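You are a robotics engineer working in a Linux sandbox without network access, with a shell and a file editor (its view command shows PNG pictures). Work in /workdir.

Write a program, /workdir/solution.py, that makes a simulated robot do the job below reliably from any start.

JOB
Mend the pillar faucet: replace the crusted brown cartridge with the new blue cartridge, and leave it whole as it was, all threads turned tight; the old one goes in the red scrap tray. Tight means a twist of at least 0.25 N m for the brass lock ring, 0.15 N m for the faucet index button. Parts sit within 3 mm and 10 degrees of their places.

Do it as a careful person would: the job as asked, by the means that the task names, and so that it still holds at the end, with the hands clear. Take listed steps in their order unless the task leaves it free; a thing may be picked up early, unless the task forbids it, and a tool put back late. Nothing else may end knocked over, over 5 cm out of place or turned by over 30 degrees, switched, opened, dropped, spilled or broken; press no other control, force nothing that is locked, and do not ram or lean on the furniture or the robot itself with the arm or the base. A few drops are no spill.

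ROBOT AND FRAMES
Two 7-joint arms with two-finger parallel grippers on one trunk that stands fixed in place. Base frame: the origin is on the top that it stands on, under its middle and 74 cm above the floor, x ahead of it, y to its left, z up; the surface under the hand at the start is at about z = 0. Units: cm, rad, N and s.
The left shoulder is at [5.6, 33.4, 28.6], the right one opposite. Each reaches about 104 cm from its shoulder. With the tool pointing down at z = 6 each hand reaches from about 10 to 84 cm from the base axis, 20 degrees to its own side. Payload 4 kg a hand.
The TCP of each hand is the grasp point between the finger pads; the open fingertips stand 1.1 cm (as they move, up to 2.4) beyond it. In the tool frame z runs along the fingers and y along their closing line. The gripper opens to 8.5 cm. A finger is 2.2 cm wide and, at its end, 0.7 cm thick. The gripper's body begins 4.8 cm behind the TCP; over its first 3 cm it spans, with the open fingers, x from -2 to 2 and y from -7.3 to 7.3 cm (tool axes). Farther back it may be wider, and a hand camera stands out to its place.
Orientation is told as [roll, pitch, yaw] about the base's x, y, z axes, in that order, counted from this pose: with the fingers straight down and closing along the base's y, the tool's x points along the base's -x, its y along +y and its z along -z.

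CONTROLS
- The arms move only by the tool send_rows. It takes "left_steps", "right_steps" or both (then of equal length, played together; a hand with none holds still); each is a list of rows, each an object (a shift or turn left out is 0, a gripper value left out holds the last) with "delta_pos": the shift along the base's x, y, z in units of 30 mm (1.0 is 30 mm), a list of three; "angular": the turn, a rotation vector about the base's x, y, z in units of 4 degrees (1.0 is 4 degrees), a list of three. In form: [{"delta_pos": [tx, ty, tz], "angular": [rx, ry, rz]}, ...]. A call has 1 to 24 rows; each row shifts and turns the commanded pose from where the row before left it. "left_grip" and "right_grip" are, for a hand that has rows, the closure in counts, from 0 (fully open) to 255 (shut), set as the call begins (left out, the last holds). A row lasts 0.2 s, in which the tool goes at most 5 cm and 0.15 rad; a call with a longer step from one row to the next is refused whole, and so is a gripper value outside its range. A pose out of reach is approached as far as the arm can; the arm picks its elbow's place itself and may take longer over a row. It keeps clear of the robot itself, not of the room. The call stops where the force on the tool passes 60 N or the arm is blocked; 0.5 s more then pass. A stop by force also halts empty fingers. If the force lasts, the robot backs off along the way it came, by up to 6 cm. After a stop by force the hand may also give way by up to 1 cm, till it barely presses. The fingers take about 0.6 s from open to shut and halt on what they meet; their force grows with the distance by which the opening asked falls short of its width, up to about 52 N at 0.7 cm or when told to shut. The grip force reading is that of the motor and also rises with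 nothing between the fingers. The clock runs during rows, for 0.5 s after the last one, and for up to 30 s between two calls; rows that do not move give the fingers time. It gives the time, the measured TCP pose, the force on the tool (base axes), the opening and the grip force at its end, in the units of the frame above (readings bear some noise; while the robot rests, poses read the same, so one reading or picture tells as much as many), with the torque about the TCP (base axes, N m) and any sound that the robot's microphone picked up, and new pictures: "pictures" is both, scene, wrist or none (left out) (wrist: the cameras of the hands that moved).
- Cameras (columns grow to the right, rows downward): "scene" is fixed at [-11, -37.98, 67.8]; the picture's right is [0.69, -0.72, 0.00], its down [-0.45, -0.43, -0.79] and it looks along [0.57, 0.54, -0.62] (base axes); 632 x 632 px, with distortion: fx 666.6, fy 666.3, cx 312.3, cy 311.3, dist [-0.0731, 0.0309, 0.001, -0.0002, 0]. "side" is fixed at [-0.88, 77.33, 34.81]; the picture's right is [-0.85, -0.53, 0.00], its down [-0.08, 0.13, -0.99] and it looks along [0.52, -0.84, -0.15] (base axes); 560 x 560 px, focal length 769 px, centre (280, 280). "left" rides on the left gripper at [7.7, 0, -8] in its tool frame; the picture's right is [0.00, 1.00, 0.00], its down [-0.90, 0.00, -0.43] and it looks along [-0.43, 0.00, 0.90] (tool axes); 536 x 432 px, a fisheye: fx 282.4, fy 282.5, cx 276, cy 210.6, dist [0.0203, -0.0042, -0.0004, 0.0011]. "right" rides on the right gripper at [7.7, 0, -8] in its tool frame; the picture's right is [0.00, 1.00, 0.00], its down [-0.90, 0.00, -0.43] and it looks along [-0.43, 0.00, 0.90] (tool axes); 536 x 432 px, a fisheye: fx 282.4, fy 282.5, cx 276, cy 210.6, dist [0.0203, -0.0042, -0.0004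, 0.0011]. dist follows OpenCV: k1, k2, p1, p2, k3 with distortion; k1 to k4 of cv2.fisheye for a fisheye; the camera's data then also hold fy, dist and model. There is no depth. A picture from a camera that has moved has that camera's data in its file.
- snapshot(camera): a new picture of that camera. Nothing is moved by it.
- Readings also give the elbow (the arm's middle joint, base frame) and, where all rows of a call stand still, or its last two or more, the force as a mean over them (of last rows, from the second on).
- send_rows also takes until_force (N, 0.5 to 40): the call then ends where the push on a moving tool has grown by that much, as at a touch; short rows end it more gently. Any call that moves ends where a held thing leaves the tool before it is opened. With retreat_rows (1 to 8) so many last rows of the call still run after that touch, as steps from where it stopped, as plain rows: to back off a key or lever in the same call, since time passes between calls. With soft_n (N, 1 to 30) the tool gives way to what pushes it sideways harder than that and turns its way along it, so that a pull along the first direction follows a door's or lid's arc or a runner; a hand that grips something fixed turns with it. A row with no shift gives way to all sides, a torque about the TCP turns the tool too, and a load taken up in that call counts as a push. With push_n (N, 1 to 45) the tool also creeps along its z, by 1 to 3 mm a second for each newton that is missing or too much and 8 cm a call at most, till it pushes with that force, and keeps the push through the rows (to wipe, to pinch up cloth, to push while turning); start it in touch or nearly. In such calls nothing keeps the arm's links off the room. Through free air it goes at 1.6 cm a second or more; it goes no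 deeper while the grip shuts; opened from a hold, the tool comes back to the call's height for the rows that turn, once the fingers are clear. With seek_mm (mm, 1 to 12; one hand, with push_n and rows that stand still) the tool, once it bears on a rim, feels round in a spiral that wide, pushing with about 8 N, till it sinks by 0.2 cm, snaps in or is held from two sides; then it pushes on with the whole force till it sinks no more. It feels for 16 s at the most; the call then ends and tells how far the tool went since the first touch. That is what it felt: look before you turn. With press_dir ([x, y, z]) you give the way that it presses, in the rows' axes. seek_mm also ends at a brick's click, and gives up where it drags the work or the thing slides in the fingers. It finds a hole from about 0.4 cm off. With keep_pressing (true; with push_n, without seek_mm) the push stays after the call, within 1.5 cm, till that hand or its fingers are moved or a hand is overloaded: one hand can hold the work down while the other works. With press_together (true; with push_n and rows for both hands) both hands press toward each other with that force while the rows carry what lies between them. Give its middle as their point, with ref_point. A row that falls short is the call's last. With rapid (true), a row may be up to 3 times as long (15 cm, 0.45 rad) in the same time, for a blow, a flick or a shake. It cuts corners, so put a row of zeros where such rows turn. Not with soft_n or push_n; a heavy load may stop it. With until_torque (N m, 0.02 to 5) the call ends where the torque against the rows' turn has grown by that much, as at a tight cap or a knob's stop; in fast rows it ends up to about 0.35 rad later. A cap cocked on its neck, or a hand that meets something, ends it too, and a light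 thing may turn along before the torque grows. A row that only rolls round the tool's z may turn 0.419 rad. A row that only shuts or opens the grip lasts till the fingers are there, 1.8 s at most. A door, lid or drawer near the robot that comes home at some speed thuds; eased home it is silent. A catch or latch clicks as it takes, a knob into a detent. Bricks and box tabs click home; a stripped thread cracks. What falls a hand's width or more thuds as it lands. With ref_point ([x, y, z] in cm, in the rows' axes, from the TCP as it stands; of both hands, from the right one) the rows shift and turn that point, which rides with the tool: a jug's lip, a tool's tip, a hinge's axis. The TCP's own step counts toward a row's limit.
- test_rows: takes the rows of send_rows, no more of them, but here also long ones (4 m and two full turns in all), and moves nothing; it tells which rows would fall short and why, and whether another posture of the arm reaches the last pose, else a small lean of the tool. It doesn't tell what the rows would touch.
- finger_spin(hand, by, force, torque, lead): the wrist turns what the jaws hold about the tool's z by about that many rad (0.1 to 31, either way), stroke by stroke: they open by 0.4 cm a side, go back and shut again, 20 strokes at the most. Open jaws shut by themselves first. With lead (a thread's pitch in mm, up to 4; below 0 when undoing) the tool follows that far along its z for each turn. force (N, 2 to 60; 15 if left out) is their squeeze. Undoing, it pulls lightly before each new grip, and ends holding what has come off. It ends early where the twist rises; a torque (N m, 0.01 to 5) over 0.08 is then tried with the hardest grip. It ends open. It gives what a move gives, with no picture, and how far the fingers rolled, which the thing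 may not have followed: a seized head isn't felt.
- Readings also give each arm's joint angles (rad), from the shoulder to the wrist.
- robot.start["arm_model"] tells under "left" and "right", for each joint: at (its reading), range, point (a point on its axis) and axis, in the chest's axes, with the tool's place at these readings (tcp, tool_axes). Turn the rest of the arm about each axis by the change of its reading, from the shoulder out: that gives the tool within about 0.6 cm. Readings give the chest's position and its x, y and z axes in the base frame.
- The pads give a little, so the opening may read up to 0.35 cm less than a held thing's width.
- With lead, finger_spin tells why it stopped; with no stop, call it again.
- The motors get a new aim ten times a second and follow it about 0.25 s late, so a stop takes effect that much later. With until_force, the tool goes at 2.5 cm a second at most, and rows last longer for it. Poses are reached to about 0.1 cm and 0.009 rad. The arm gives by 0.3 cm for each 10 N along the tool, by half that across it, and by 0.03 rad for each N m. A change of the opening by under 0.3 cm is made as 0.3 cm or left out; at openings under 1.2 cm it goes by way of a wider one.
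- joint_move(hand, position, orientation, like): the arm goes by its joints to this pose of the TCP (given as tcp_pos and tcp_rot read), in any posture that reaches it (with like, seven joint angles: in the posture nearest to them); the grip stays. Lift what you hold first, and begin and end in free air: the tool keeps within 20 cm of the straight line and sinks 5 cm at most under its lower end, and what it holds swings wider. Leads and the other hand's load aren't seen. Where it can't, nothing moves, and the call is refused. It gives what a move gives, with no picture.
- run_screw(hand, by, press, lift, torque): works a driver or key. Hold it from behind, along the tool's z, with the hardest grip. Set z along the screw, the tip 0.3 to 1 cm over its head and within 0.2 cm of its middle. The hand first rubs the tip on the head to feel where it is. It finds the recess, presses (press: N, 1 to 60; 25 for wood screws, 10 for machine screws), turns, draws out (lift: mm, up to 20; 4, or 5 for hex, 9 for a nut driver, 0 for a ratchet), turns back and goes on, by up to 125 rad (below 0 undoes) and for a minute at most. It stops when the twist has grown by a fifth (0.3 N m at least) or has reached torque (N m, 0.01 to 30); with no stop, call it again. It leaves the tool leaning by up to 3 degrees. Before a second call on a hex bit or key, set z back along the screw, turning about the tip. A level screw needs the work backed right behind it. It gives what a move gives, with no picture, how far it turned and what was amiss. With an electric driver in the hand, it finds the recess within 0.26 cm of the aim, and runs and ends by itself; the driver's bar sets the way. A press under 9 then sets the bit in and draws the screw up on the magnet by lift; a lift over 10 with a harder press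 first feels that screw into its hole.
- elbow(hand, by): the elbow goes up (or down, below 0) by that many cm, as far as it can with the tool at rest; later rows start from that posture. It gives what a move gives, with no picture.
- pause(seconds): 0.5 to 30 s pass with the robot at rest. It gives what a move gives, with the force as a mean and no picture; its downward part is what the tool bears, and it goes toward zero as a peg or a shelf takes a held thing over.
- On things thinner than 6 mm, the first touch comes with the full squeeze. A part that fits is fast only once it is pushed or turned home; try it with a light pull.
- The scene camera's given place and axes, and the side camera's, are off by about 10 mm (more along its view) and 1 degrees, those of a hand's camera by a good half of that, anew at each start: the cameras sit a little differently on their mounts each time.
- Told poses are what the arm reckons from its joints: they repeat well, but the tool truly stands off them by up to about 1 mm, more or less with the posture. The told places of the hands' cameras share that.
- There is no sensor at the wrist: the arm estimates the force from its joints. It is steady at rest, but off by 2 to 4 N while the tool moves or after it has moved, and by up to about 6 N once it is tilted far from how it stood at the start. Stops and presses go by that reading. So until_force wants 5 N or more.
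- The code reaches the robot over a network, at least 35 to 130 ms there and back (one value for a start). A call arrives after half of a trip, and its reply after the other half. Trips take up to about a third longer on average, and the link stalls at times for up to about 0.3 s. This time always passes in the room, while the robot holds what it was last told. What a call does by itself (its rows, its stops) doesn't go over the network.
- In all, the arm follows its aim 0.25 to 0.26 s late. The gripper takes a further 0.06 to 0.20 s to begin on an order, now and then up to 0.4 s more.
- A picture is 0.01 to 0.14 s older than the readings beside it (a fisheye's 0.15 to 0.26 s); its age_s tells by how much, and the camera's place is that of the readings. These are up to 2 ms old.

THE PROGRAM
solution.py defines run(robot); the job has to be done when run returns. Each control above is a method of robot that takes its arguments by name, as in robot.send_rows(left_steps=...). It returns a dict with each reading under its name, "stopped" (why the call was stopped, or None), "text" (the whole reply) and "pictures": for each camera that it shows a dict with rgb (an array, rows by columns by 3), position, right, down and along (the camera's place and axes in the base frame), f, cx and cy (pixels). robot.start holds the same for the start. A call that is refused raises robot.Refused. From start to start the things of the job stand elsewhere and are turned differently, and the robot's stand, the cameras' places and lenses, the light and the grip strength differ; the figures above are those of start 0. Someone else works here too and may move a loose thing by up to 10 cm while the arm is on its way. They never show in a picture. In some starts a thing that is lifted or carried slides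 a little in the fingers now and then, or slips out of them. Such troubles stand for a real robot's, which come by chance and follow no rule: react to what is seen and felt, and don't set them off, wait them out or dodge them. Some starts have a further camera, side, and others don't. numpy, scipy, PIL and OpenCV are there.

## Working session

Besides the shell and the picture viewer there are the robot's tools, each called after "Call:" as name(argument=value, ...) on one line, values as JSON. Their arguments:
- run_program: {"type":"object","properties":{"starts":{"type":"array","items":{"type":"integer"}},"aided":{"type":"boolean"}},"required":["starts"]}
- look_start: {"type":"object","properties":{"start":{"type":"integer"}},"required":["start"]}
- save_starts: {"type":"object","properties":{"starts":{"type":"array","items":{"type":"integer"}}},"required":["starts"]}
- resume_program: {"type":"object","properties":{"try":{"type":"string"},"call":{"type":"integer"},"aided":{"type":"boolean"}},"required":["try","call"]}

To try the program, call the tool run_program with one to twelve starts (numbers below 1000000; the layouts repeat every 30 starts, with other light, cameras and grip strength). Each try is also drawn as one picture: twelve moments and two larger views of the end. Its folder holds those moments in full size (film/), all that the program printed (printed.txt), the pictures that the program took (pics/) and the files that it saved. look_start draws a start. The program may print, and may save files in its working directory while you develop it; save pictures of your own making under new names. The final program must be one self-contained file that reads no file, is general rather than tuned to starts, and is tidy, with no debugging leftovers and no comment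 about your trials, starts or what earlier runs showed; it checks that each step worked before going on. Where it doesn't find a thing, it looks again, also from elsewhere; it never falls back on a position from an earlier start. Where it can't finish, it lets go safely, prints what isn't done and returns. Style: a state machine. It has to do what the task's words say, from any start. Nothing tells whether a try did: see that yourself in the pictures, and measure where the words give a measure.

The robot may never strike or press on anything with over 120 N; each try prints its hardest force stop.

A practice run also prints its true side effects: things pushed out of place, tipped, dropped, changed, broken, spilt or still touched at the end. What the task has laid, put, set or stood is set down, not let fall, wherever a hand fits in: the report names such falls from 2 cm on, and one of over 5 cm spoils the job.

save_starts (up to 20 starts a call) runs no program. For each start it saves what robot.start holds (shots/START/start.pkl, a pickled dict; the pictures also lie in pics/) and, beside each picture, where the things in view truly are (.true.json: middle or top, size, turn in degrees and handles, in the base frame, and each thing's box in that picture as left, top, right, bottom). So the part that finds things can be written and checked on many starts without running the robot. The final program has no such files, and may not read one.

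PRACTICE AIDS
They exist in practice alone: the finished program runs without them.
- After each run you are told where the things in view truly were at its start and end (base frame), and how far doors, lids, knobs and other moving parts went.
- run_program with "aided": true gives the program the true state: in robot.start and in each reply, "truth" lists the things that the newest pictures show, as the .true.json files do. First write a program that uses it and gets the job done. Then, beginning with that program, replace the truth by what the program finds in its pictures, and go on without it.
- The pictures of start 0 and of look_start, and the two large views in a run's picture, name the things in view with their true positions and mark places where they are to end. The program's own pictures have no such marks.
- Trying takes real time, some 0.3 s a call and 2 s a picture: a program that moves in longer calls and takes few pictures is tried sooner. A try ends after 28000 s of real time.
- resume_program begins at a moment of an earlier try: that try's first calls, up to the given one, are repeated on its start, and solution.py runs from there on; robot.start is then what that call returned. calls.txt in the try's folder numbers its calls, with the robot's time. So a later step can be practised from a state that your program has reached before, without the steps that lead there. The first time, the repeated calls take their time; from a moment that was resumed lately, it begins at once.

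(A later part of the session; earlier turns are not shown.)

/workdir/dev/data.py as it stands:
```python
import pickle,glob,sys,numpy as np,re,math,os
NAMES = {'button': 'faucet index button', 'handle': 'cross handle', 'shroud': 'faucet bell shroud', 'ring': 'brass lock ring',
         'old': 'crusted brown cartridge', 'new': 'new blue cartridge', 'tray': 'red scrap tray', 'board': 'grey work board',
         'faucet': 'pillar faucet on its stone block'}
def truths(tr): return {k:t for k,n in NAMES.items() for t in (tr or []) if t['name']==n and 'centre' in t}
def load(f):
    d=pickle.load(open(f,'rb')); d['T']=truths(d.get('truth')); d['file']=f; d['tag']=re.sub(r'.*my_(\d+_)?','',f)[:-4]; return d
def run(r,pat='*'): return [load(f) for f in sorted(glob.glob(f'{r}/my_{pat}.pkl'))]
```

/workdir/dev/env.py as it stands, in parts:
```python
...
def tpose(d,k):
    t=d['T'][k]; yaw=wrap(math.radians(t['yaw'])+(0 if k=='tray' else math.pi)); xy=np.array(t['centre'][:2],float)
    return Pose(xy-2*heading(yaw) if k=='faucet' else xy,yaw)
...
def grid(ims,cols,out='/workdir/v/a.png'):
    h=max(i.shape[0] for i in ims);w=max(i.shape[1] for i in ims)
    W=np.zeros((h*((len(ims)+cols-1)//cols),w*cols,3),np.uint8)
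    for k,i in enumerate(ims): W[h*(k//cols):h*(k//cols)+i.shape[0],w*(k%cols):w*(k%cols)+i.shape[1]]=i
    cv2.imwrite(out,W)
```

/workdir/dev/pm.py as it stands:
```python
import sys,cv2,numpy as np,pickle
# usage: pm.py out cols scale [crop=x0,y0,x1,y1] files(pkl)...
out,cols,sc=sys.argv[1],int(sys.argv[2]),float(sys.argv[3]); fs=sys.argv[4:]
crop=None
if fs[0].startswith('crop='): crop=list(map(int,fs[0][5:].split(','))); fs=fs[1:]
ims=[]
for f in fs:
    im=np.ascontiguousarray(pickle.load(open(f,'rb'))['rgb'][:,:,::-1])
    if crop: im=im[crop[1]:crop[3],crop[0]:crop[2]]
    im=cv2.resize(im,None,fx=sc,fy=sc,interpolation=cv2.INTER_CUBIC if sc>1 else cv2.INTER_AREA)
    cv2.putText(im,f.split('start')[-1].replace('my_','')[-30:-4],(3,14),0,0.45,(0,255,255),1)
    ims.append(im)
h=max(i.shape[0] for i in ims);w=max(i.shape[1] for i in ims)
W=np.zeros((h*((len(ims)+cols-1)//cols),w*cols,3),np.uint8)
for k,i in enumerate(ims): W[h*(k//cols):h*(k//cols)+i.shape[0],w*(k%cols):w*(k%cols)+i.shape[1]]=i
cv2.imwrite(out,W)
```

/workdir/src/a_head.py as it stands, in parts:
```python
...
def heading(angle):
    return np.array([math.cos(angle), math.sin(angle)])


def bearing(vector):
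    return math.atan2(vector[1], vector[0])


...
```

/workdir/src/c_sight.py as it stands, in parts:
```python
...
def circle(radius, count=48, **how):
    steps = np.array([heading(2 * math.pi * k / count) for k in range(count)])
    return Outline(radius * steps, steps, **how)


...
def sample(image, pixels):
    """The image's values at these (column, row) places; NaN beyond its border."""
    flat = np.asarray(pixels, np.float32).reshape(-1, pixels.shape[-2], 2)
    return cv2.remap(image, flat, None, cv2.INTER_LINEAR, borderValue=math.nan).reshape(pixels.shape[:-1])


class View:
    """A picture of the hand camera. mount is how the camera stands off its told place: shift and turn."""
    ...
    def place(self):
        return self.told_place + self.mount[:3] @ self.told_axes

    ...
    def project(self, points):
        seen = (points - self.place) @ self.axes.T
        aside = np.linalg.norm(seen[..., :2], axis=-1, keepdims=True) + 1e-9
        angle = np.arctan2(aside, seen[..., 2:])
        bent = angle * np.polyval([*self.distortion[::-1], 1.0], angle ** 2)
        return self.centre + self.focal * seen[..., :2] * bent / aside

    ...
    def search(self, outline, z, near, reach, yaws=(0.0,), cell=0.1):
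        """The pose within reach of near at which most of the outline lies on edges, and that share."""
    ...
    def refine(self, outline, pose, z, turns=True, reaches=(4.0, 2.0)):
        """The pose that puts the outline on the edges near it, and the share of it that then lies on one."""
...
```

View /workdir/v/a.png

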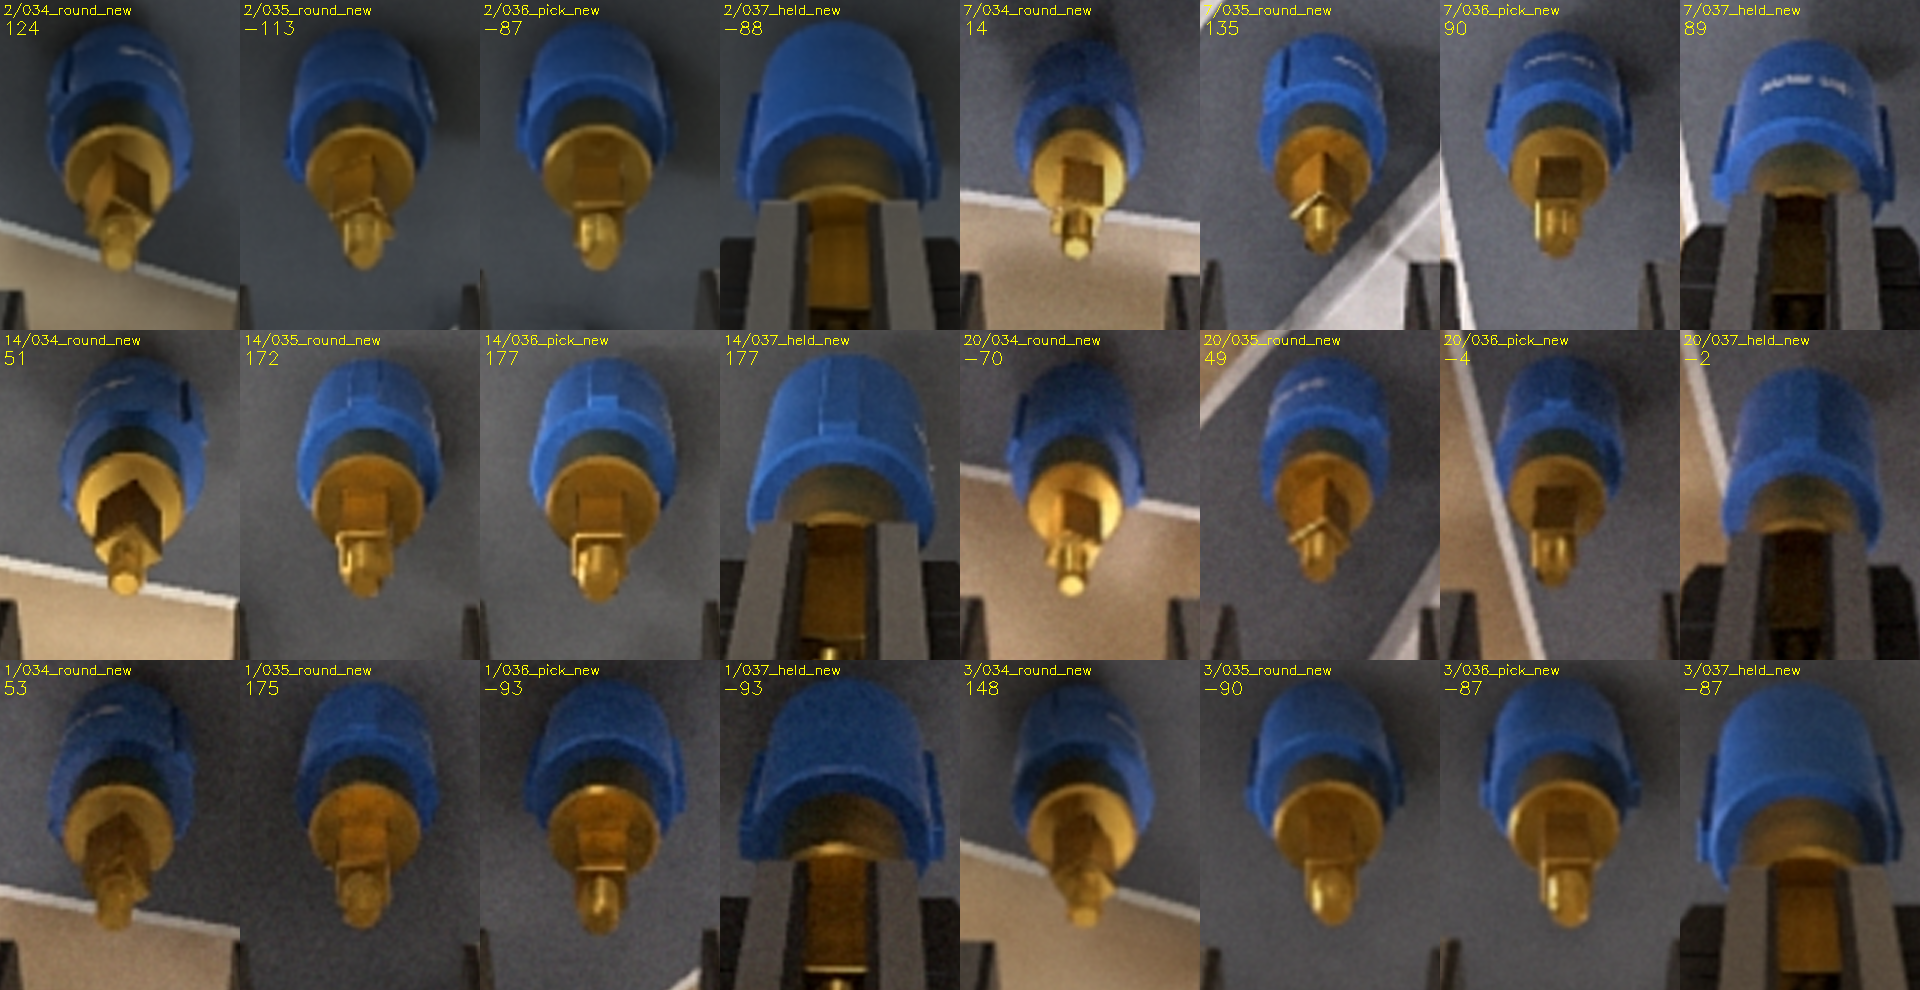

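```bash
cd /workdir && cat > dev/t5.py <<'E'
from env import *
M=pickle.load(open('dev/mounts.pkl','rb'))
ims=[]
COLLAR=circle(1.03,channel='brass')
for r in [f'runs/020_start{s}' for s in (2,7,14,20,1,3)]:
  for d in [d for d in run(r,'*_new') if d['tag'] in('round_new','pick_new')][-3:]:
    v=View(d,M[r][:6]); t=tpose(d,'new')
    p,s=v.search(COLLAR,5.8,t.xy,1.5,cell=0.06); p,q=v.refine(COLLAR,p,5.8,False,(3,2))
    print(r[5:],d['tag'],np.round(p.xy-t.xy,2),f's{s:.2f} q{q:.2f} g{v.last[0][3]:.1f}', 'radial',round(float(np.dot(p.xy-t.xy,heading(bearing(v.place[:2]-t.xy)))),2))
    az=t.yaw+np.radians(np.arange(-180,180,0.6)); z=np.arange(3.6,-0.1,-0.025)+0.8
    P=np.stack(np.broadcast_arrays(p.xy[0]+1.5*np.cos(az)[None],p.xy[1]+1.5*np.sin(az)[None],z[:,None]),-1)
    px=v.project(P); im=np.stack([sample(d['rgb'][...,c].astype(np.float32),px) for c in (2,1,0)],-1)
    im[:,np.cos(az-bearing(v.place[:2]-p.xy))<0.2]=0
    ims.append(np.clip(np.nan_to_num(im)*1.5,0,255).astype(np.uint8))
grid(ims,3)
E
python dev/t5.py; python dev/pm.py v/b.png 8 1.5 crop=196,190,356,380 runs/020_start{2,7,14,20}/my_*_{up,on}_{button,handle,shroud,ring}.pkl runs/020_start{2,7,14,20,1,3}/my_*_on_new.pkl runs/020_start14/*low_handle*  runs/020_start2/*low_handle*
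```

```text
020_start2 round_new [-0.04  0.06] s0.66 q0.79 g0.4 radial -0.03
020_start2 round_new [-0.06 -0.02] s0.72 q0.81 g0.1 radial 0.03
020_start2 pick_new [-0.1  -0.08] s0.75 q0.85 g0.0 radial 0.07
020_start7 round_new [-0.01  0.05] s0.78 q0.88 g0.1 radial 0.0
020_start7 round_new [-0.05  0.02] s0.71 q0.81 g0.0 radial 0.05
020_start7 pick_new [-0.04  0.06] s0.72 q0.85 g0.4 radial 0.06
020_start14 round_new [ 0.04 -0.13] s0.67 q0.79 g0.2 radial 0.03
020_start14 round_new [0.09 0.05] s0.73 q0.83 g0.3 radial -0.01
020_start14 pick_new [ 0.04 -0.05] s0.72 q0.85 g0.2 radial -0.07
020_start20 round_new [-0.06  0.13] s0.70 q0.79 g0.1 radial -0.03
020_start20 round_new [-0.14  0.1 ] s0.69 q0.81 g0.1 radial 0.17
020_start20 pick_new [-0.06  0.13] s0.69 q0.83 g0.0 radial 0.12
020_start1 round_new [-0.01  0.09] s0.68 q0.79 g0.5 radial 0.01
020_start1 round_new [0.   0.04] s0.77 q0.85 g0.3 radial 0.03
020_start1 pick_new [0.01 0.01] s0.83 q0.81 g0.4 radial -0.01
020_start3 round_new [0.03 0.03] s0.67 q0.81 g0.5 radial 0.04
020_start3 round_new [0.   0.14] s0.73 q0.88 g0.6 radial 0.1
020_start3 pick_new [-0.06  0.08] s0.72 q0.88 g0.6 radial 0.1
```

View /workdir/v/a.png

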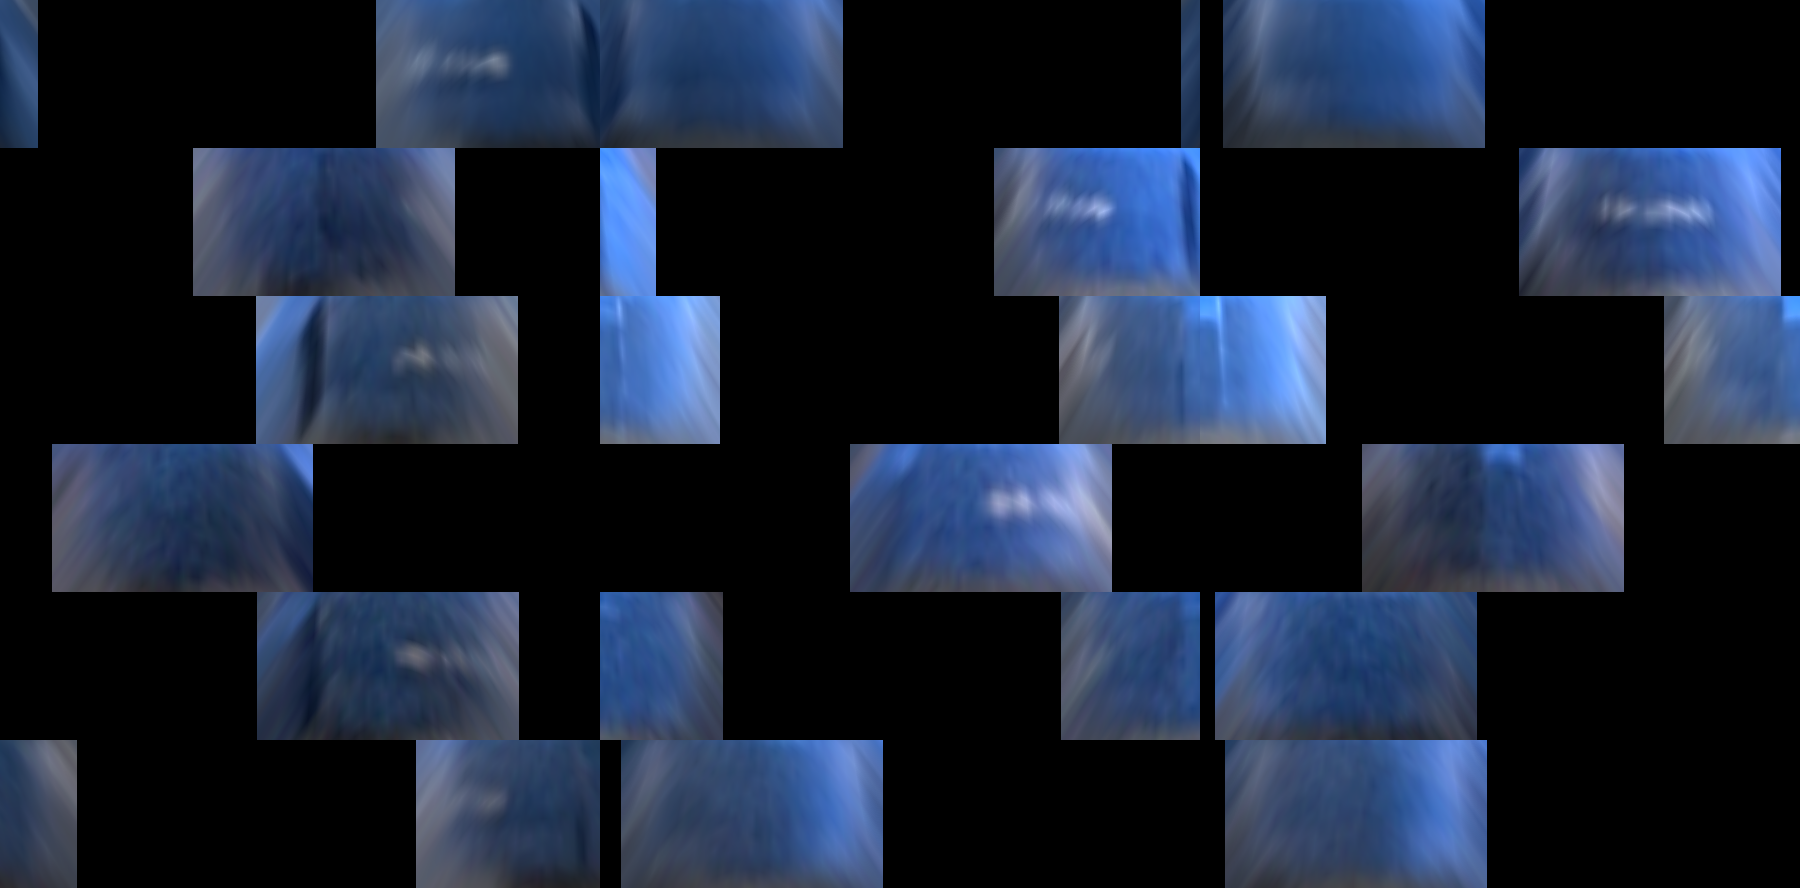

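View /workdir/v/b.png

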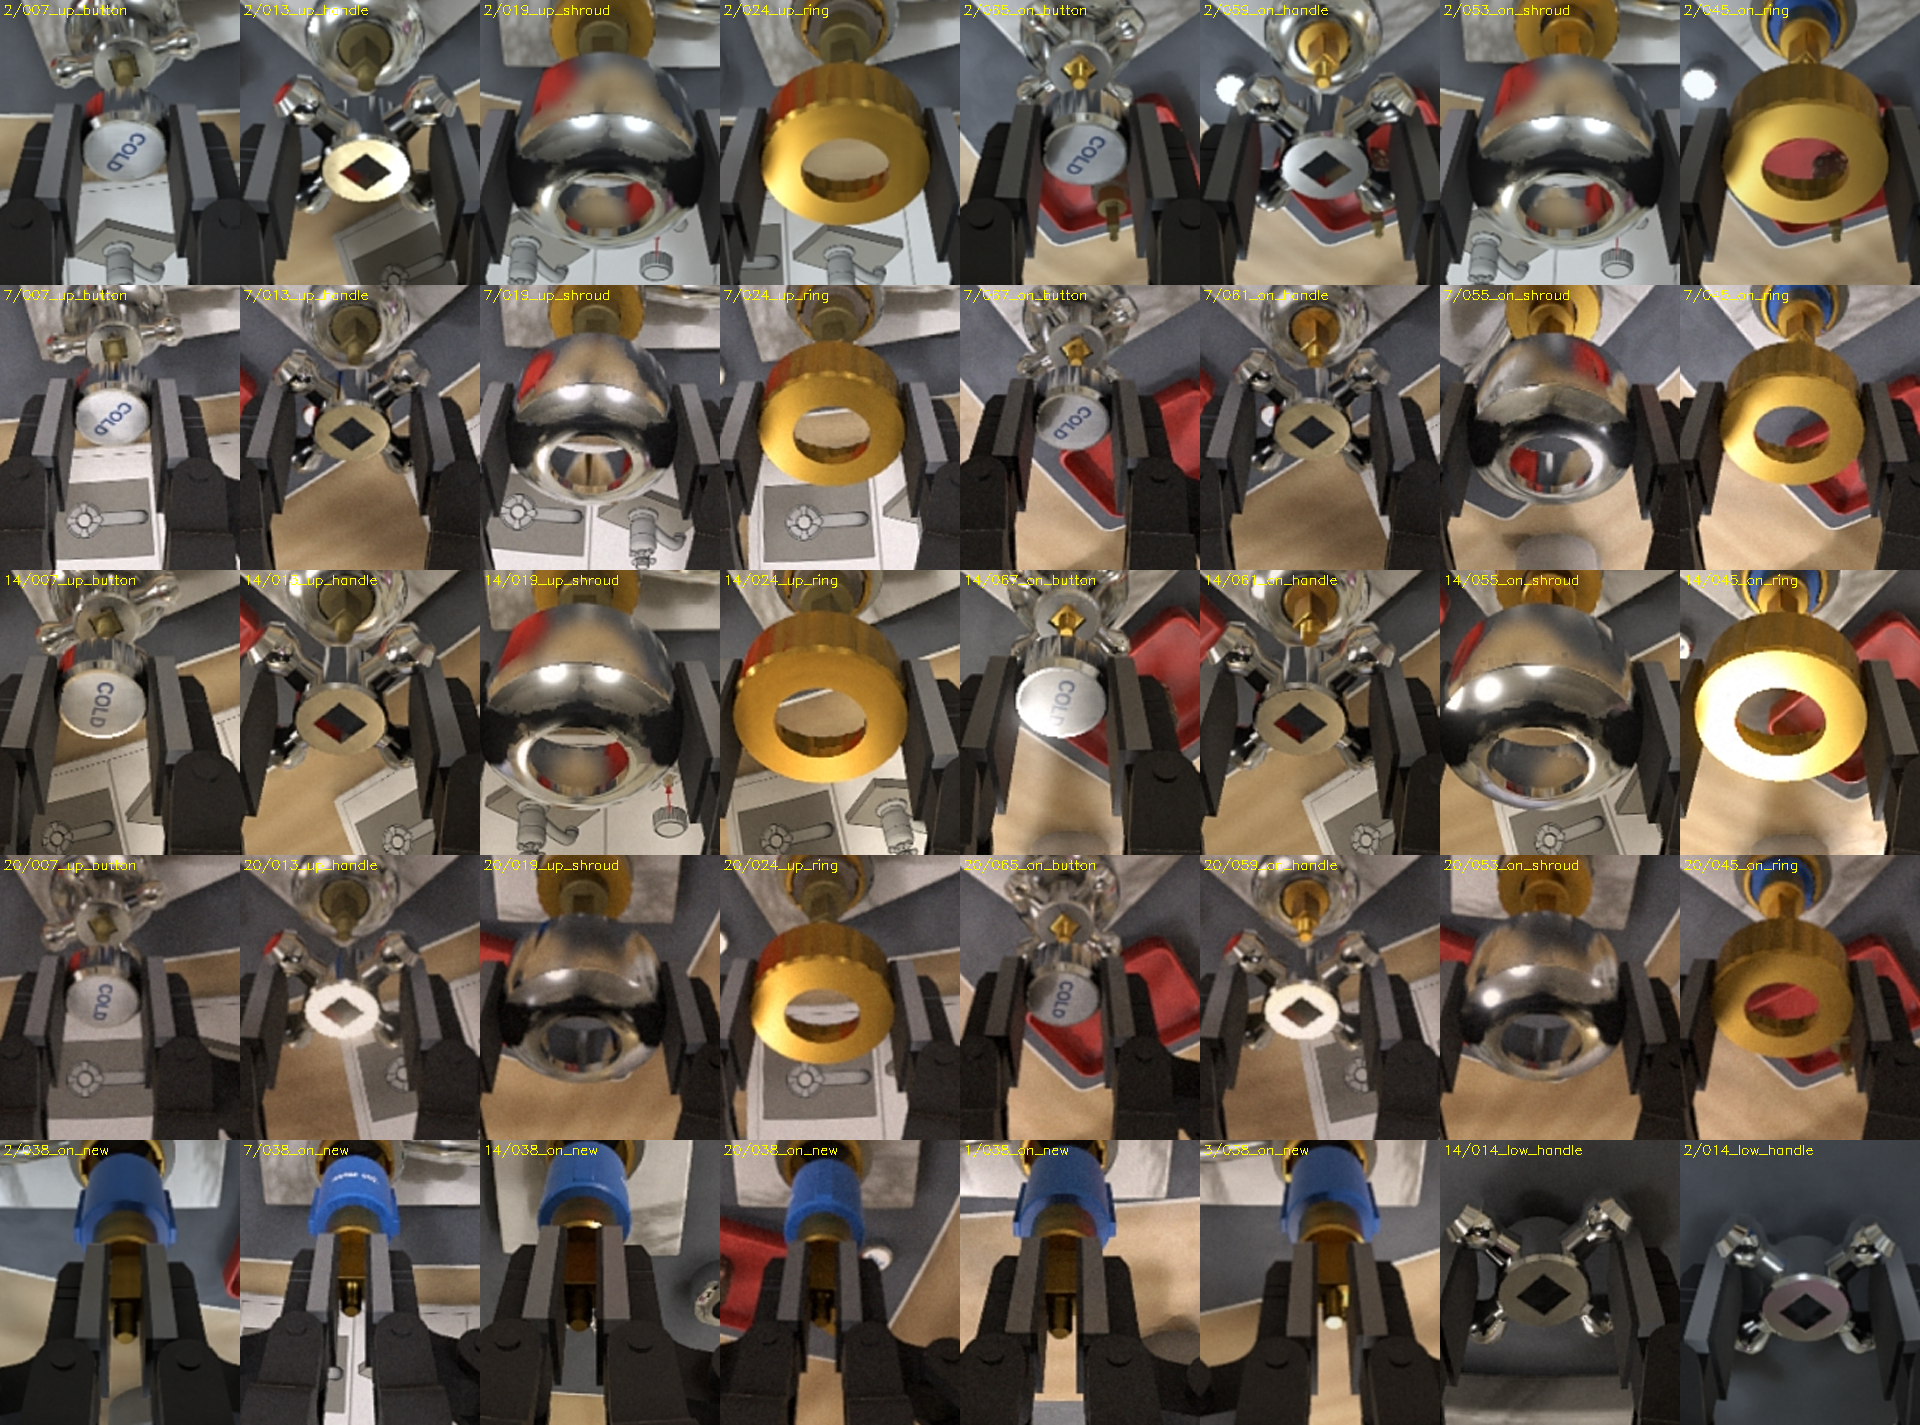

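```bash
cd /workdir && for s in 8 13 3 1; do echo "=== $s"; grep -n -B7 -A0 "Traceback" runs/020_start$s/my_log.txt | cut -c1-260; cat runs/020_start$s/printed.txt | head -3| cut -c1-400; done; grep -A28 "== fit new" runs/020_start3/my_log.txt | cut -c1-200
```

```text
=== 8
254-     | right hand out of reach, approached as far as the arm can: row 1
255-[297.9] r n=4 d=[-0.04 0.08 0.04] w=0.47 o=3.0: p=[16.35 22.85 19.52] rot=[0.002 0.005 -1.171] F=[-1.0 0.3 1.2] Tz=0.01 w=2.97 gf=0.1 j7=0.468 e=[15 -7 60]
256-     | right hand out of reach, approached as far as the arm can: row 1 (row 1: the arm would meet the other arm; short by 0.0 cm and 0.122 rad)
257-[298.7] r n=4 d=[0.05 0.05 -0.02] w=0.47 o=3.0: p=[16.35 22.85 19.51] rot=[0.002 0.005 -1.171] F=[-1.1 0.0 1.1] Tz=0.01 w=2.97 gf=0.1 j7=0.468 e=[15 -7 60]
258-     | right hand out of reach, approached as far as the arm can: row 1 (row 1: the arm would meet the other arm; short by 0.0 cm and 0.122 rad)
259-[299.5] r n=4 d=[0.05 0.05 -0.01] w=0.47 o=3.0: p=[16.36 22.85 19.51] rot=[0.002 0.005 -1.171] F=[-1.0 0.2 1.2] Tz=0.0 w=2.97 gf=0.1 j7=0.468 e=[15 -7 60]
260-     | right hand out of reach, approached as far as the arm can: row 1 (row 1: the arm would meet the other arm; short by 0.0 cm and 0.122 rad)
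261:Traceback (most recent call last):
FAILED pick new Trouble('a place is out of reach')
=== 13
257-   look 34 round_new
258-[304.6] r n=2 d=[0.0 0.0 6.5] w=-0.00 o=None: p=[16.76 12.1 19.51] rot=[-0.002 -0.002 -2.852] F=[-1.7 -1.3 -0.3] Tz=0.1 w=2.97 gf=0.1 j7=-1.136 e=[14 -15 66]
259-[306.8] r n=6 d=[0.0 0.0 0.0] w=2.10 o=3.0: p=[16.81 12.14 19.49] rot=[0.002 -0.002 -0.756] F=[-2.3 -3.1 1.1] Tz=-0.18 w=2.97 gf=0.0 j7=0.15 e=[36 -12 49]
260-[310.0] r elbow: p=[16.76 12.12 19.51] rot=[0.002 -0.002 -0.749] F=[-0.5 -1.7 -1.0] Tz=-0.05 w=2.97 gf=0.1 j7=0.916 e=[15 -15 66]
261-     | right hand out of reach, approached as far as the arm can: row 1
262-[311.0] r n=2 d=[0.0 0.0 -6.5] w=-0.00 o=3.0: p=[16.77 12.14 12.95] rot=[0.002 -0.004 -0.749] F=[-0.7 -2.4 0.6] Tz=0.02 w=2.97 gf=0.1 j7=0.88 e=[16 -12 64]
263-   look 35 round_new
264:Traceback (most recent call last):
FAILED pick new Refused('row 1 steps farther than a row can; nothing moved')
=== 3
305-   look 44 pick_ring
306-[366.6] r n=2 d=[0.05 -0.1 -2.65] w=0.00 o=None: p=[37.99 -11.22 4.01] rot=[-0.009 -0.003 -1.047] F=[1.6 -2.0 -0.4] Tz=0.1 w=6.0 gf=0.0 j7=1.29 e=[28 -22 63]
307-[367.6] r n=2 d=[0.01 -0.28 -0.06] w=0.00 o=None: p=[38.01 -11.53 3.91] rot=[-0.009 -0.003 -1.047] F=[-1.1 -0.7 1.9] Tz=0.1 w=6.0 gf=0.0 j7=1.293 e=[28 -22 63]
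308-[368.4] r n=1 d=[0.0 0.0 -0.64] w=0.00 o=None: p=[38.03 -11.49 3.34] rot=[-0.009 -0.005 -1.047] F=[0.2 -1.2 1.1] Tz=0.16 w=5.95 gf=0.0 j7=1.29 e=[29 -22 62]
309-[370.1] r n=1 d=[0.0 0.0 0.0] w=0.00 o=0.0: p=[38.02 -11.49 3.34] rot=[-0.009 -0.005 -1.047] F=[-0.7 -0.4 0.6] Tz=0.15 w=4.44 gf=43.9 j7=1.29 e=[29 -22 62]
310-[371.3] r n=2 d=[0.0 0.0 2.0] w=0.00 o=None: p=[38.0 -11.46 5.33] rot=[-0.009 -0.005 -1.047] F=[1.2 0.3 -1.7] Tz=-0.04 w=0.65 gf=3.1 j7=1.299 e=[28 -23 63]
311-     | stopped in row 2 (right hand): the held thing left the tool; the commanded pose is now the measured one
312:Traceback (most recent call last):
FAILED pick ring Dropped('the part slipped out of the fingers')
=== 1
442-[514.8] r n=3 d=[0.0 0.0 -0.3] w=0.00 o=None: p=[27.06 8.87 14.3] rot=[-0.002 -0.004 -0.046] F=[-2.7 -3.0 18.5] Tz=0.1 w=2.41 gf=2.4 j7=1.803 e=[21 -16 64]
443-[516.0] r n=3 d=[0.0 0.0 -0.3] w=0.00 o=None: p=[27.06 8.89 14.29] rot=[-0.002 -0.005 -0.046] F=[-3.3 -4.5 24.3] Tz=0.09 w=2.44 gf=3.6 j7=1.801 e=[21 -16 64]
444-[517.2] r n=3 d=[0.0 0.0 -0.3] w=0.00 o=None: p=[27.07 8.89 14.28] rot=[0.0 -0.005 -0.046] F=[-4.5 -4.8 30.3] Tz=0.09 w=2.44 gf=4.2 j7=1.801 e=[21 -16 64]
445-[518.9] r n=3 d=[0.0 0.0 -0.3] w=0.00 o=None: p=[27.05 8.87 14.22] rot=[0.0 -0.005 -0.042] F=[-4.4 -5.9 33.9] Tz=0.17 w=2.21 gf=6.4 j7=1.801 e=[21 -16 64]
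446-     | heard: snap
447-[519.8] r n=1 d=[0.0 0.0 2.77] w=0.00 o=None: p=[27.06 8.78 15.26] rot=[-0.005 -0.002 -0.044] F=[-1.4 3.0 3.3] Tz=0.03 w=2.41 gf=0.1 j7=1.808 e=[21 -16 64]
448-     | stopped in row 1 (right hand): the held thing left the tool; the commanded pose is now the measured one
449:Traceback (most recent call last):
FAILED fit shroud Dropped('the part slipped out of the fingers')
== fit new
[322.7] r n=3 d=[0.0 0.0 9.2] w=0.00 o=None: p=[23.41 26.78 19.56] rot=[0.005 -0.003 -0.748] F=[0.6 -1.3 -1.3] Tz=0.02 w=0.89 gf=43.3 j7=0.96 e=[20 -4 56]
[327.3] r n=20 d=[8.56 -17.68 0.0] w=-2.83 o=None: p=[32.01 9.17 19.52] rot=[0.002 -0.004 2.705] F=[-0.9 -0.5 0.0] Tz=0.09 w=0.89 gf=44.2 j7=-1.292 e=[14 -13 64]
[328.2] r n=1 d=[0.0 -0.0 0.0] w=0.00 o=None: p=[32.02 9.18 19.48] rot=[0.004 -0.003 2.709] F=[-0.8 0.7 -0.3] Tz=0.09 w=0.89 gf=43.6 j7=-1.29 e=[14 -12 64]
   look 38 on_new
     T new blue cartridge [32.1, 9.1, 15.5] -115.0 tilt 0
[329.1] r n=1 d=[0.0 0.0 0.0] w=-0.00 o=None: p=[32.01 9.18 19.49] rot=[0.004 -0.003 2.709] F=[-0.8 0.7 -0.3] Tz=0.09 w=0.89 gf=44.0 j7=-1.29 e=[14 -12 64]
[329.9] r n=1 d=[0.0 0.0 -1.6] w=0.00 o=None: p=[32.04 9.2 17.94] rot=[0.004 -0.003 2.709] F=[1.8 -0.8 -0.7] Tz=0.01 w=0.89 gf=44.3 j7=-1.285 e=[15 -12 64]
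[330.9] r n=2 d=[0.01 0.06 -0.03] w=0.00 o=None: p=[32.03 9.26 17.84] rot=[0.004 -0.003 2.709] F=[-0.6 -2.0 0.3] Tz=0.01 w=0.89 gf=44.1 j7=-1.285 e=[15 -12 64]
   look 39 above_new
     T new blue cartridge [32.2, 9.2, 13.9] -115.0 tilt 0
[333.3] r n=10 d=[0.0 0.0 -1.87] w=0.00 o=None: p=[32.03 9.36 17.05] rot=[0.002 -0.007 2.709] F=[-0.2 -0.6 -0.6] Tz=0.12 w=0.89 gf=44.2 j7=-1.279 e=[15 -12 64]
     | stopped in row 8 (right hand): the force on the tool changed by as much as was asked; the commanded pose now lies on the row's line, as far along as t
   rests new 0.45
   look 40 rest_new
     T new blue cartridge [32.1, 9.2, 13.1] -115.0 tilt 1
[350.6] r n=3 d=[0.0 0.0 0.0] w=0.00 o=None: p=[31.87 9.16 16.26] rot=[-0.002 0.003 2.691] F=[2.0 -2.5 7.0] Tz=0.0 w=0.91 gf=43.7 j7=-1.307 e=[15 -11 64]
     | the right tool went since the first touch: [-0.15, -0.16, -0.79]
   look 41 seek_new
     T new blue cartridge [32.0, 9.2, 12.4] -115.0 tilt 2
[354.3] r n=15 d=[0.0 0.0 -3.0] w=-0.00 o=None: p=[31.83 9.42 14.64] rot=[-0.009 0.002 2.693] F=[-2.2 -6.6 31.5] Tz=0.1 w=0.89 gf=44.2 j7=-1.3 e=[15 -11 63]
[355.8] r n=15 d=[0.0 0.0 -3.0] w=0.00 o=None: p=[31.84 9.39 14.39] rot=[-0.009 0.0 2.693] F=[1.3 -1.6 0.6] Tz=0.04 w=0.89 gf=43.7 j7=-1.299 e=[15 -11 63]
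     | stopped in row 4 (right hand): the force on the tool changed by as much as was asked; the commanded pose now lies on the row's line, as far along as t
   look 42 home_new
     T new blue cartridge [32.0, 9.3, 10.8] -115.0 tilt 0
[356.7] r n=1 d=[0.0 0.0 0.0] w=0.00 o=None: p=[31.84 9.39 14.39] rot=[-0.007 0.0 2.693] F=[1.5 -1.8 -0.7] Tz=0.07 w=0.89 gf=43.9 j7=-1.299 e=[15 -11 63]
[357.7] r n=1 d=[0.0 0.0 0.0] w=0.00 o=3.0: p=[31.84 9.39 14.39] rot=[-0.009 0.0 2.693] F=[1.8 -1.5 0.0] Tz=0.13 w=3.0 gf=0.1 j7=-1.299 e=[15 -11 63]
[358.9] r n=3 d=[0.0 0.0 5.11] w=0.00 o=None: p=[31.9 9.42 19.54] rot=[-0.009 0.0 2.693] F=[-0.7 -1.5 -0.5] Tz=-0.23 w=3.0 gf=0.1 j7=-1.321 e=[14 -13 65]
   look 43 fitted_new
```

```bash
cd /workdir && grep -A46 "== fit shroud" runs/020_start7/my_log.txt | cut -c1-175; grep -A32 "== take_off old" runs/020_start7/my_log.txt | cut -c1-175
```

```text
== fit shroud
[483.6] r n=4 d=[0.0 0.0 14.35] w=0.00 o=None: p=[19.81 20.97 19.56] rot=[0.0 0.0 0.014] F=[-0.4 0.6 0.7] Tz=-0.17 w=5.0 gf=41.2 j7=1.806 e=[14 -8 61]
[489.1] r n=24 d=[8.01 -13.45 0.0] w=-3.46 o=None: p=[27.77 7.56 19.51] rot=[-0.002 0.0 2.84] F=[-0.1 0.7 1.2] Tz=-0.04 w=5.0 gf=40.5 j7=-0.96 e=[6 -10 64]
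[490.4] r n=4 d=[1.33 -2.24 0.0] w=-0.58 o=None: p=[29.05 5.29 19.58] rot=[0.002 -0.003 2.264] F=[-0.8 -0.5 0.6] Tz=-0.03 w=5.0 gf=40.4 j7=-1.408 e=[5 -10 64]
[492.2] r elbow: p=[29.04 5.28 19.56] rot=[0.004 -0.003 2.265] F=[0.0 -0.1 0.7] Tz=0.08 w=5.0 gf=40.8 j7=-1.658 e=[10 -14 66]
     | right hand out of reach, approached as far as the arm can: row 1
[493.0] r n=1 d=[0.0 0.0 0.0] w=0.00 o=None: p=[29.03 5.27 19.54] rot=[0.004 -0.003 2.265] F=[-0.1 -0.1 0.6] Tz=0.07 w=5.0 gf=40.5 j7=-1.658 e=[10 -14 66]
   look 55 on_shroud
     T faucet bell shroud [29.0, 5.3, 18.6] -86.0 tilt 0
[493.8] r n=1 d=[0.0 0.0 0.0] w=-0.00 o=None: p=[29.03 5.27 19.54] rot=[0.004 -0.003 2.265] F=[-0.1 -0.1 0.6] Tz=0.08 w=5.0 gf=41.2 j7=-1.658 e=[10 -14 66]
[494.7] r n=2 d=[0.0 0.0 -2.05] w=-0.00 o=None: p=[29.07 5.3 17.49] rot=[-0.003 -0.002 2.265] F=[-0.4 -0.9 1.3] Tz=-0.01 w=5.0 gf=40.9 j7=-1.648 e=[11 -14 66]
[495.7] r n=2 d=[0.05 0.0 -0.03] w=-0.00 o=None: p=[29.06 5.3 17.47] rot=[-0.003 -0.002 2.265] F=[-0.1 -1.2 1.2] Tz=0.02 w=5.0 gf=40.9 j7=-1.648 e=[11 -14 66]
[496.7] r n=2 d=[0.06 0.0 -0.01] w=-0.00 o=None: p=[29.15 5.33 17.44] rot=[-0.003 -0.002 2.265] F=[-0.3 -0.5 1.0] Tz=0.02 w=5.0 gf=40.7 j7=-1.646 e=[11 -14 66]
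   look 56 above_shroud
     T faucet bell shroud [29.1, 5.4, 16.5] -86.0 tilt 0
[502.1] r n=24 d=[0.0 0.0 -4.74] w=-0.00 o=None: p=[29.19 5.31 12.64] rot=[-0.003 -0.002 2.265] F=[-0.2 -0.6 2.1] Tz=-0.07 w=5.0 gf=40.3 j7=-1.606 e=[12 -11 64]
[504.9] r n=10 d=[0.0 0.0 -1.97] w=0.00 o=None: p=[29.18 5.3 11.34] rot=[-0.002 -0.002 2.265] F=[0.3 -0.9 2.5] Tz=0.03 w=5.0 gf=40.4 j7=-1.593 e=[12 -10 64]
     | stopped in row 10 (right hand): the force on the tool changed by as much as was asked; the commanded pose now lies on the row's line, as far along as 
   rests shroud 0.04
   look 57 rest_shroud
     T faucet bell shroud [29.1, 5.3, 10.4] -86.0 tilt 0
[505.9] r n=1 d=[0.0 0.0 0.0] w=0.00 o=6.8: p=[29.18 5.3 11.32] rot=[-0.002 -0.002 2.265] F=[0.5 -0.5 1.2] Tz=0.03 w=6.8 gf=0.2 j7=-1.593 e=[12 -10 64]
[506.9] r n=2 d=[0.0 0.0 3.96] w=-0.00 o=None: p=[29.11 5.33 15.29] rot=[-0.003 -0.002 2.265] F=[-0.2 -0.7 1.1] Tz=-0.13 w=6.8 gf=0.1 j7=-1.632 e=[11 -13 65]
[508.0] r n=1 d=[0.0 0.0 0.0] w=0.00 o=2.4: p=[29.13 5.34 15.26] rot=[-0.003 -0.002 2.265] F=[-0.2 -0.7 1.2] Tz=-0.13 w=2.31 gf=0.1 j7=-1.632 e=[11 -13 65]
[510.0] r n=9 d=[0.0 0.0 -1.7] w=-0.00 o=None: p=[29.17 5.29 14.26] rot=[-0.002 -0.002 2.265] F=[-0.8 -1.1 4.9] Tz=-0.12 w=2.35 gf=0.1 j7=-1.621 e=[11 -12 65]
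     | stopped in row 7 (right hand): the force on the tool changed by as much as was asked; the commanded pose now lies on the row's line, as far along as t
[511.2] r n=3 d=[0.0 0.0 -0.3] w=-0.00 o=None: p=[29.18 5.31 14.24] rot=[-0.002 -0.004 2.265] F=[-1.4 -1.8 10.0] Tz=-0.11 w=2.35 gf=0.9 j7=-1.621 e=[12 -12 65]
[512.3] r n=3 d=[0.0 0.0 -0.3] w=-0.00 o=None: p=[29.2 5.33 14.22] rot=[-0.002 -0.004 2.265] F=[-2.4 -3.5 16.2] Tz=-0.11 w=2.35 gf=0.5 j7=-1.62 e=[12 -12 65]
[513.5] r n=3 d=[0.0 0.0 -0.3] w=-0.00 o=None: p=[29.19 5.34 14.2] rot=[-0.003 -0.004 2.265] F=[-2.5 -4.0 21.9] Tz=-0.12 w=2.39 gf=2.3 j7=-1.62 e=[12 -12 65]
[514.7] r n=3 d=[0.0 0.0 -0.3] w=-0.00 o=None: p=[29.23 5.33 14.12] rot=[0.002 -0.003 2.265] F=[-3.4 -6.5 25.8] Tz=-0.13 w=2.44 gf=3.4 j7=-1.618 e=[12 -12 65]
     | heard: snap
[515.4] r n=1 d=[0.0 0.0 2.24] w=-0.00 o=None: p=[29.13 5.35 15.34] rot=[-0.004 -0.002 2.266] F=[0.8 0.8 0.9] Tz=-0.06 w=2.31 gf=0.0 j7=-1.634 e=[11 -13 65]
[519.0] r n=17 d=[0.0 0.0 -1.7] w=-0.00 o=None: p=[29.23 5.29 14.15] rot=[-0.002 -0.002 2.266] F=[-0.8 0.0 3.4] Tz=0.05 w=2.35 gf=0.4 j7=-1.623 e=[12 -12 65]
     | stopped in row 15 (right hand): the force on the tool changed by as much as was asked; the commanded pose now lies on the row's line, as far along as 
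[519.7] r n=1 d=[0.0 0.0 1.15] w=-0.00 o=None: p=[29.18 5.31 15.32] rot=[-0.004 -0.002 2.266] F=[-0.5 0.0 2.2] Tz=0.03 w=2.31 gf=0.1 j7=-1.634 e=[11 -13 65]
[520.9] r n=1 d=[0.0 0.0 0.0] w=0.00 o=6.8: p=[29.18 5.32 15.29] rot=[-0.004 -0.002 2.266] F=[-0.4 0.0 2.0] Tz=0.04 w=6.76 gf=0.1 j7=-1.634 e=[11 -13 65]
[522.1] r n=3 d=[0.0 0.0 4.2] w=-0.00 o=None: p=[29.13 5.28 19.49] rot=[-0.004 -0.002 2.266] F=[-0.2 -1.2 1.2] Tz=-0.18 w=6.76 gf=0.0 j7=-1.669 e=[11 -15 66]
   look 58 fitted_shroud
== pick handle
[522.9] r n=1 d=[0.0 0.0 0.0] w=-0.00 o=None: p=[29.13 5.29 19.44] rot=[-0.004 -0.002 2.266] F=[-0.2 -1.3 1.4] Tz=-0.19 w=6.76 gf=0.1 j7=-1.669 e=[11 -15 66]
[527.7] r n=21 d=[-0.39 17.01 0.0] w=2.98 o=6.5: p=[28.76 22.36 19.46] rot=[0.0 -0.003 -1.037] F=[-0.2 -1.6 0.3] Tz=-0.12 w=6.49 gf=0.1 j7=0.812 e=[21 -7 58]
[529.0] r n=4 d=[0.0 -0.0 -12.9] w=0.00 o=6.5: p=[28.74 22.38 6.66] rot=[0.002 -0.002 -1.03] F=[-0.5 -1.4 2.5] Tz=0.06 w=6.49 gf=0.1 j7=0.782 e=[23 -4 54]
   look 59 pick_handle
[530.1] r n=2 d=[-0.05 0.08 -2.55] w=-0.00 o=None: p=[28.69 22.44 3.97] rot=[0.0 -0.004 -1.03] F=[-0.5 -1.1 3.9] Tz=0.06 w=6.49 gf=0.0 j7=0.775 e=[23 -3 53]
[531.0] r n=2 d=[0.08 -0.03 0.06] w=-0.00 o=None: p=[28.78 22.38 4.14] rot=[0.002 -0.002 -1.032] F=[-0.3 -0.7 2.5] Tz=0.08 w=6.49 gf=0.1 j7=0.775 e=[23 -3 53]
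[531.8] r n=1 d=[0.0 0.0 -0.76] w=-0.00 o=None: p=[28.73 22.33 3.33] rot=[0.0 -0.004 -1.032] F=[0.2 0.3 2.3] Tz=0.03 w=6.49 gf=0.0 j7=0.773 e=[23 -3 52]
[533.5] r n=1 d=[0.0 0.0 0.0] w=0.00 o=0.0: p=[28.74 22.32 3.38] rot=[0.002 -0.002 -1.032] F=[-0.1 -0.2 2.5] Tz=0.02 w=3.84 gf=40.8 j7=0.773 e=[23 -3 52]
== take_off old
[247.8] r n=4 d=[0.0 0.0 12.9] w=-0.00 o=None: p=[37.91 -12.48 19.51] rot=[0.0 0.004 -0.52] F=[-0.1 0.4 1.1] Tz=-0.08 w=5.96 gf=0.2 j7=2.044 e=[17 -27 69]
[249.6] r n=5 d=[-8.97 17.7 0.0] w=0.59 o=4.0: p=[29.04 5.26 19.44] rot=[-0.002 0.009 0.073] F=[0.3 -1.6 1.6] Tz=-0.02 w=3.97 gf=0.0 j7=2.091 e=[18 -19 66]
[250.4] r n=1 d=[-0.0 0.0 0.0] w=0.00 o=4.0: p=[29.05 5.22 19.47] rot=[0.0 0.009 0.072] F=[0.0 -1.4 1.7] Tz=0.01 w=3.97 gf=0.0 j7=2.091 e=[18 -19 66]
   look 27 off_old
[251.2] r n=1 d=[0.0 0.0 0.0] w=0.00 o=None: p=[29.06 5.22 19.47] rot=[0.0 0.009 0.072] F=[0.1 -1.3 1.7] Tz=0.0 w=3.97 gf=0.0 j7=2.091 e=[18 -19 66]
[252.4] r n=3 d=[0.0 0.0 -5.6] w=0.00 o=None: p=[29.03 5.24 13.81] rot=[-0.002 0.009 0.072] F=[-0.3 -0.4 2.7] Tz=-0.14 w=3.97 gf=0.1 j7=2.086 e=[20 -17 65]
[253.4] r n=2 d=[0.08 0.05 0.06] w=0.00 o=None: p=[29.08 5.29 13.91] rot=[0.0 0.009 0.072] F=[-0.9 -0.9 1.9] Tz=-0.1 w=3.97 gf=0.0 j7=2.086 e=[20 -17 65]
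[254.5] r n=2 d=[0.04 0.01 -0.01] w=0.00 o=None: p=[29.07 5.29 13.9] rot=[0.0 0.009 0.072] F=[-1.0 -0.9 1.9] Tz=-0.1 w=3.97 gf=0.1 j7=2.086 e=[20 -17 65]
[255.4] r n=2 d=[0.05 0.01 -0.0] w=0.00 o=None: p=[29.23 5.26 13.91] rot=[0.0 0.009 0.072] F=[-0.9 -0.6 2.1] Tz=-0.12 w=3.97 gf=0.0 j7=2.089 e=[20 -17 65]
[256.6] r n=3 d=[0.0 0.0 -1.06] w=0.00 o=None: p=[29.23 5.26 12.92] rot=[0.0 0.009 0.072] F=[-0.5 0.1 2.1] Tz=-0.13 w=3.97 gf=0.0 j7=2.084 e=[20 -16 65]
   look 28 at_old
[257.8] r n=1 d=[0.0 0.0 0.0] w=0.00 o=0.0: p=[29.22 5.25 12.92] rot=[-0.002 0.009 0.072] F=[-0.3 -0.1 2.6] Tz=-0.13 w=2.08 gf=41.1 j7=2.084 e=[20 -16 65]
[259.6] r n=6 d=[0.0 0.0 0.35] w=0.00 o=None: p=[29.22 5.25 12.92] rot=[0.0 0.009 0.072] F=[0.4 1.2 -6.4] Tz=-0.16 w=2.08 gf=40.9 j7=2.084 e=[20 -16 65]
[261.3] r n=6 d=[0.0 0.0 0.35] w=0.00 o=None: p=[29.2 5.21 13.27] rot=[0.0 0.009 0.072] F=[0.0 0.2 -8.4] Tz=-0.09 w=2.08 gf=40.9 j7=2.084 e=[20 -17 65]
[263.1] r n=6 d=[0.0 0.0 0.35] w=0.00 o=None: p=[29.22 5.21 13.67] rot=[-0.002 0.009 0.072] F=[-0.8 -0.8 -8.1] Tz=-0.14 w=2.08 gf=40.5 j7=2.086 e=[20 -17 65]
[264.9] r n=6 d=[0.0 0.0 0.35] w=0.00 o=None: p=[29.2 5.22 14.03] rot=[0.0 0.009 0.072] F=[-0.3 -0.5 -8.7] Tz=-0.06 w=2.08 gf=40.7 j7=2.086 e=[20 -17 65]
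[266.6] r n=6 d=[0.0 0.0 0.35] w=0.00 o=None: p=[29.22 5.24 14.33] rot=[-0.003 0.012 0.072] F=[-1.6 -2.0 -8.9] Tz=-0.07 w=2.08 gf=40.9 j7=2.087 e=[20 -17 65]
[268.4] r n=6 d=[0.0 0.0 0.35] w=0.00 o=None: p=[29.29 5.27 14.84] rot=[0.0 0.008 0.072] F=[-0.6 -1.2 -5.2] Tz=0.08 w=2.08 gf=40.9 j7=2.087 e=[20 -17 65]
[270.1] r n=6 d=[0.0 0.0 0.35] w=0.00 o=None: p=[29.24 5.22 15.17] rot=[-0.002 0.008 0.072] F=[-0.9 -0.6 -6.9] Tz=0.0 w=2.08 gf=41.3 j7=2.089 e=[20 -18 65]
[271.9] r n=6 d=[0.0 0.0 0.35] w=0.00 o=None: p=[29.21 5.3 15.74] rot=[0.0 0.008 0.072] F=[-0.8 -1.4 0.5] Tz=0.03 w=2.08 gf=41.2 j7=2.089 e=[19 -18 66]
[273.7] r n=6 d=[0.0 0.0 0.35] w=0.00 o=None: p=[29.17 5.26 16.1] rot=[-0.002 0.008 0.072] F=[-0.2 -0.8 0.3] Tz=-0.25 w=2.08 gf=40.6 j7=2.089 e=[19 -18 66]
   look 29 pulled_old
     T crusted brown cartridge [29.1, 5.3, 14.0] -86.0 tilt 0
[274.9] r n=3 d=[0.0 0.0 3.45] w=0.00 o=None: p=[29.18 5.22 19.57] rot=[0.0 0.008 0.072] F=[-1.2 -1.3 -1.5] Tz=-0.17 w=2.08 gf=41.2 j7=2.098 e=[18 -19 66]
   look 30 up_old
     T crusted brown cartridge [29.1, 5.2, 17.4] -86.0 tilt 0
== scrap old
[275.8] r n=1 d=[0.0 0.0 0.0] w=0.00 o=None: p=[29.16 5.24 19.56] rot=[0.0 0.008 0.072] F=[-1.0 -1.3 -1.5] Tz=-0.18 w=2.08 gf=40.6 j7=2.098 e=[18 -19 66]
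[277.6] r n=5 d=[-3.21 -17.67 0.0] w=-0.59 o=None: p=[25.95 -12.43 19.57] rot=[-0.004 0.009 -0.527] F=[-1.0 0.1 0.4] Tz=-0.06 w=2.08 gf=40.4 j7=1.815 e=[10 -30 70]
[278.6] r n=2 d=[0.0 0.0 -7.5] w=0.00 o=None: p=[26.01 -12.47 12.03] rot=[-0.004 0.007 -0.525] F=[-0.6 -0.8 1.5] Tz=-0.01 w=2.08 gf=41.0 j7=1.81 e=[15 -26 69]
   look 31 tray
     T crusted brown cartridge [26.0, -12.4, 9.9] -120.0 tilt 0
```

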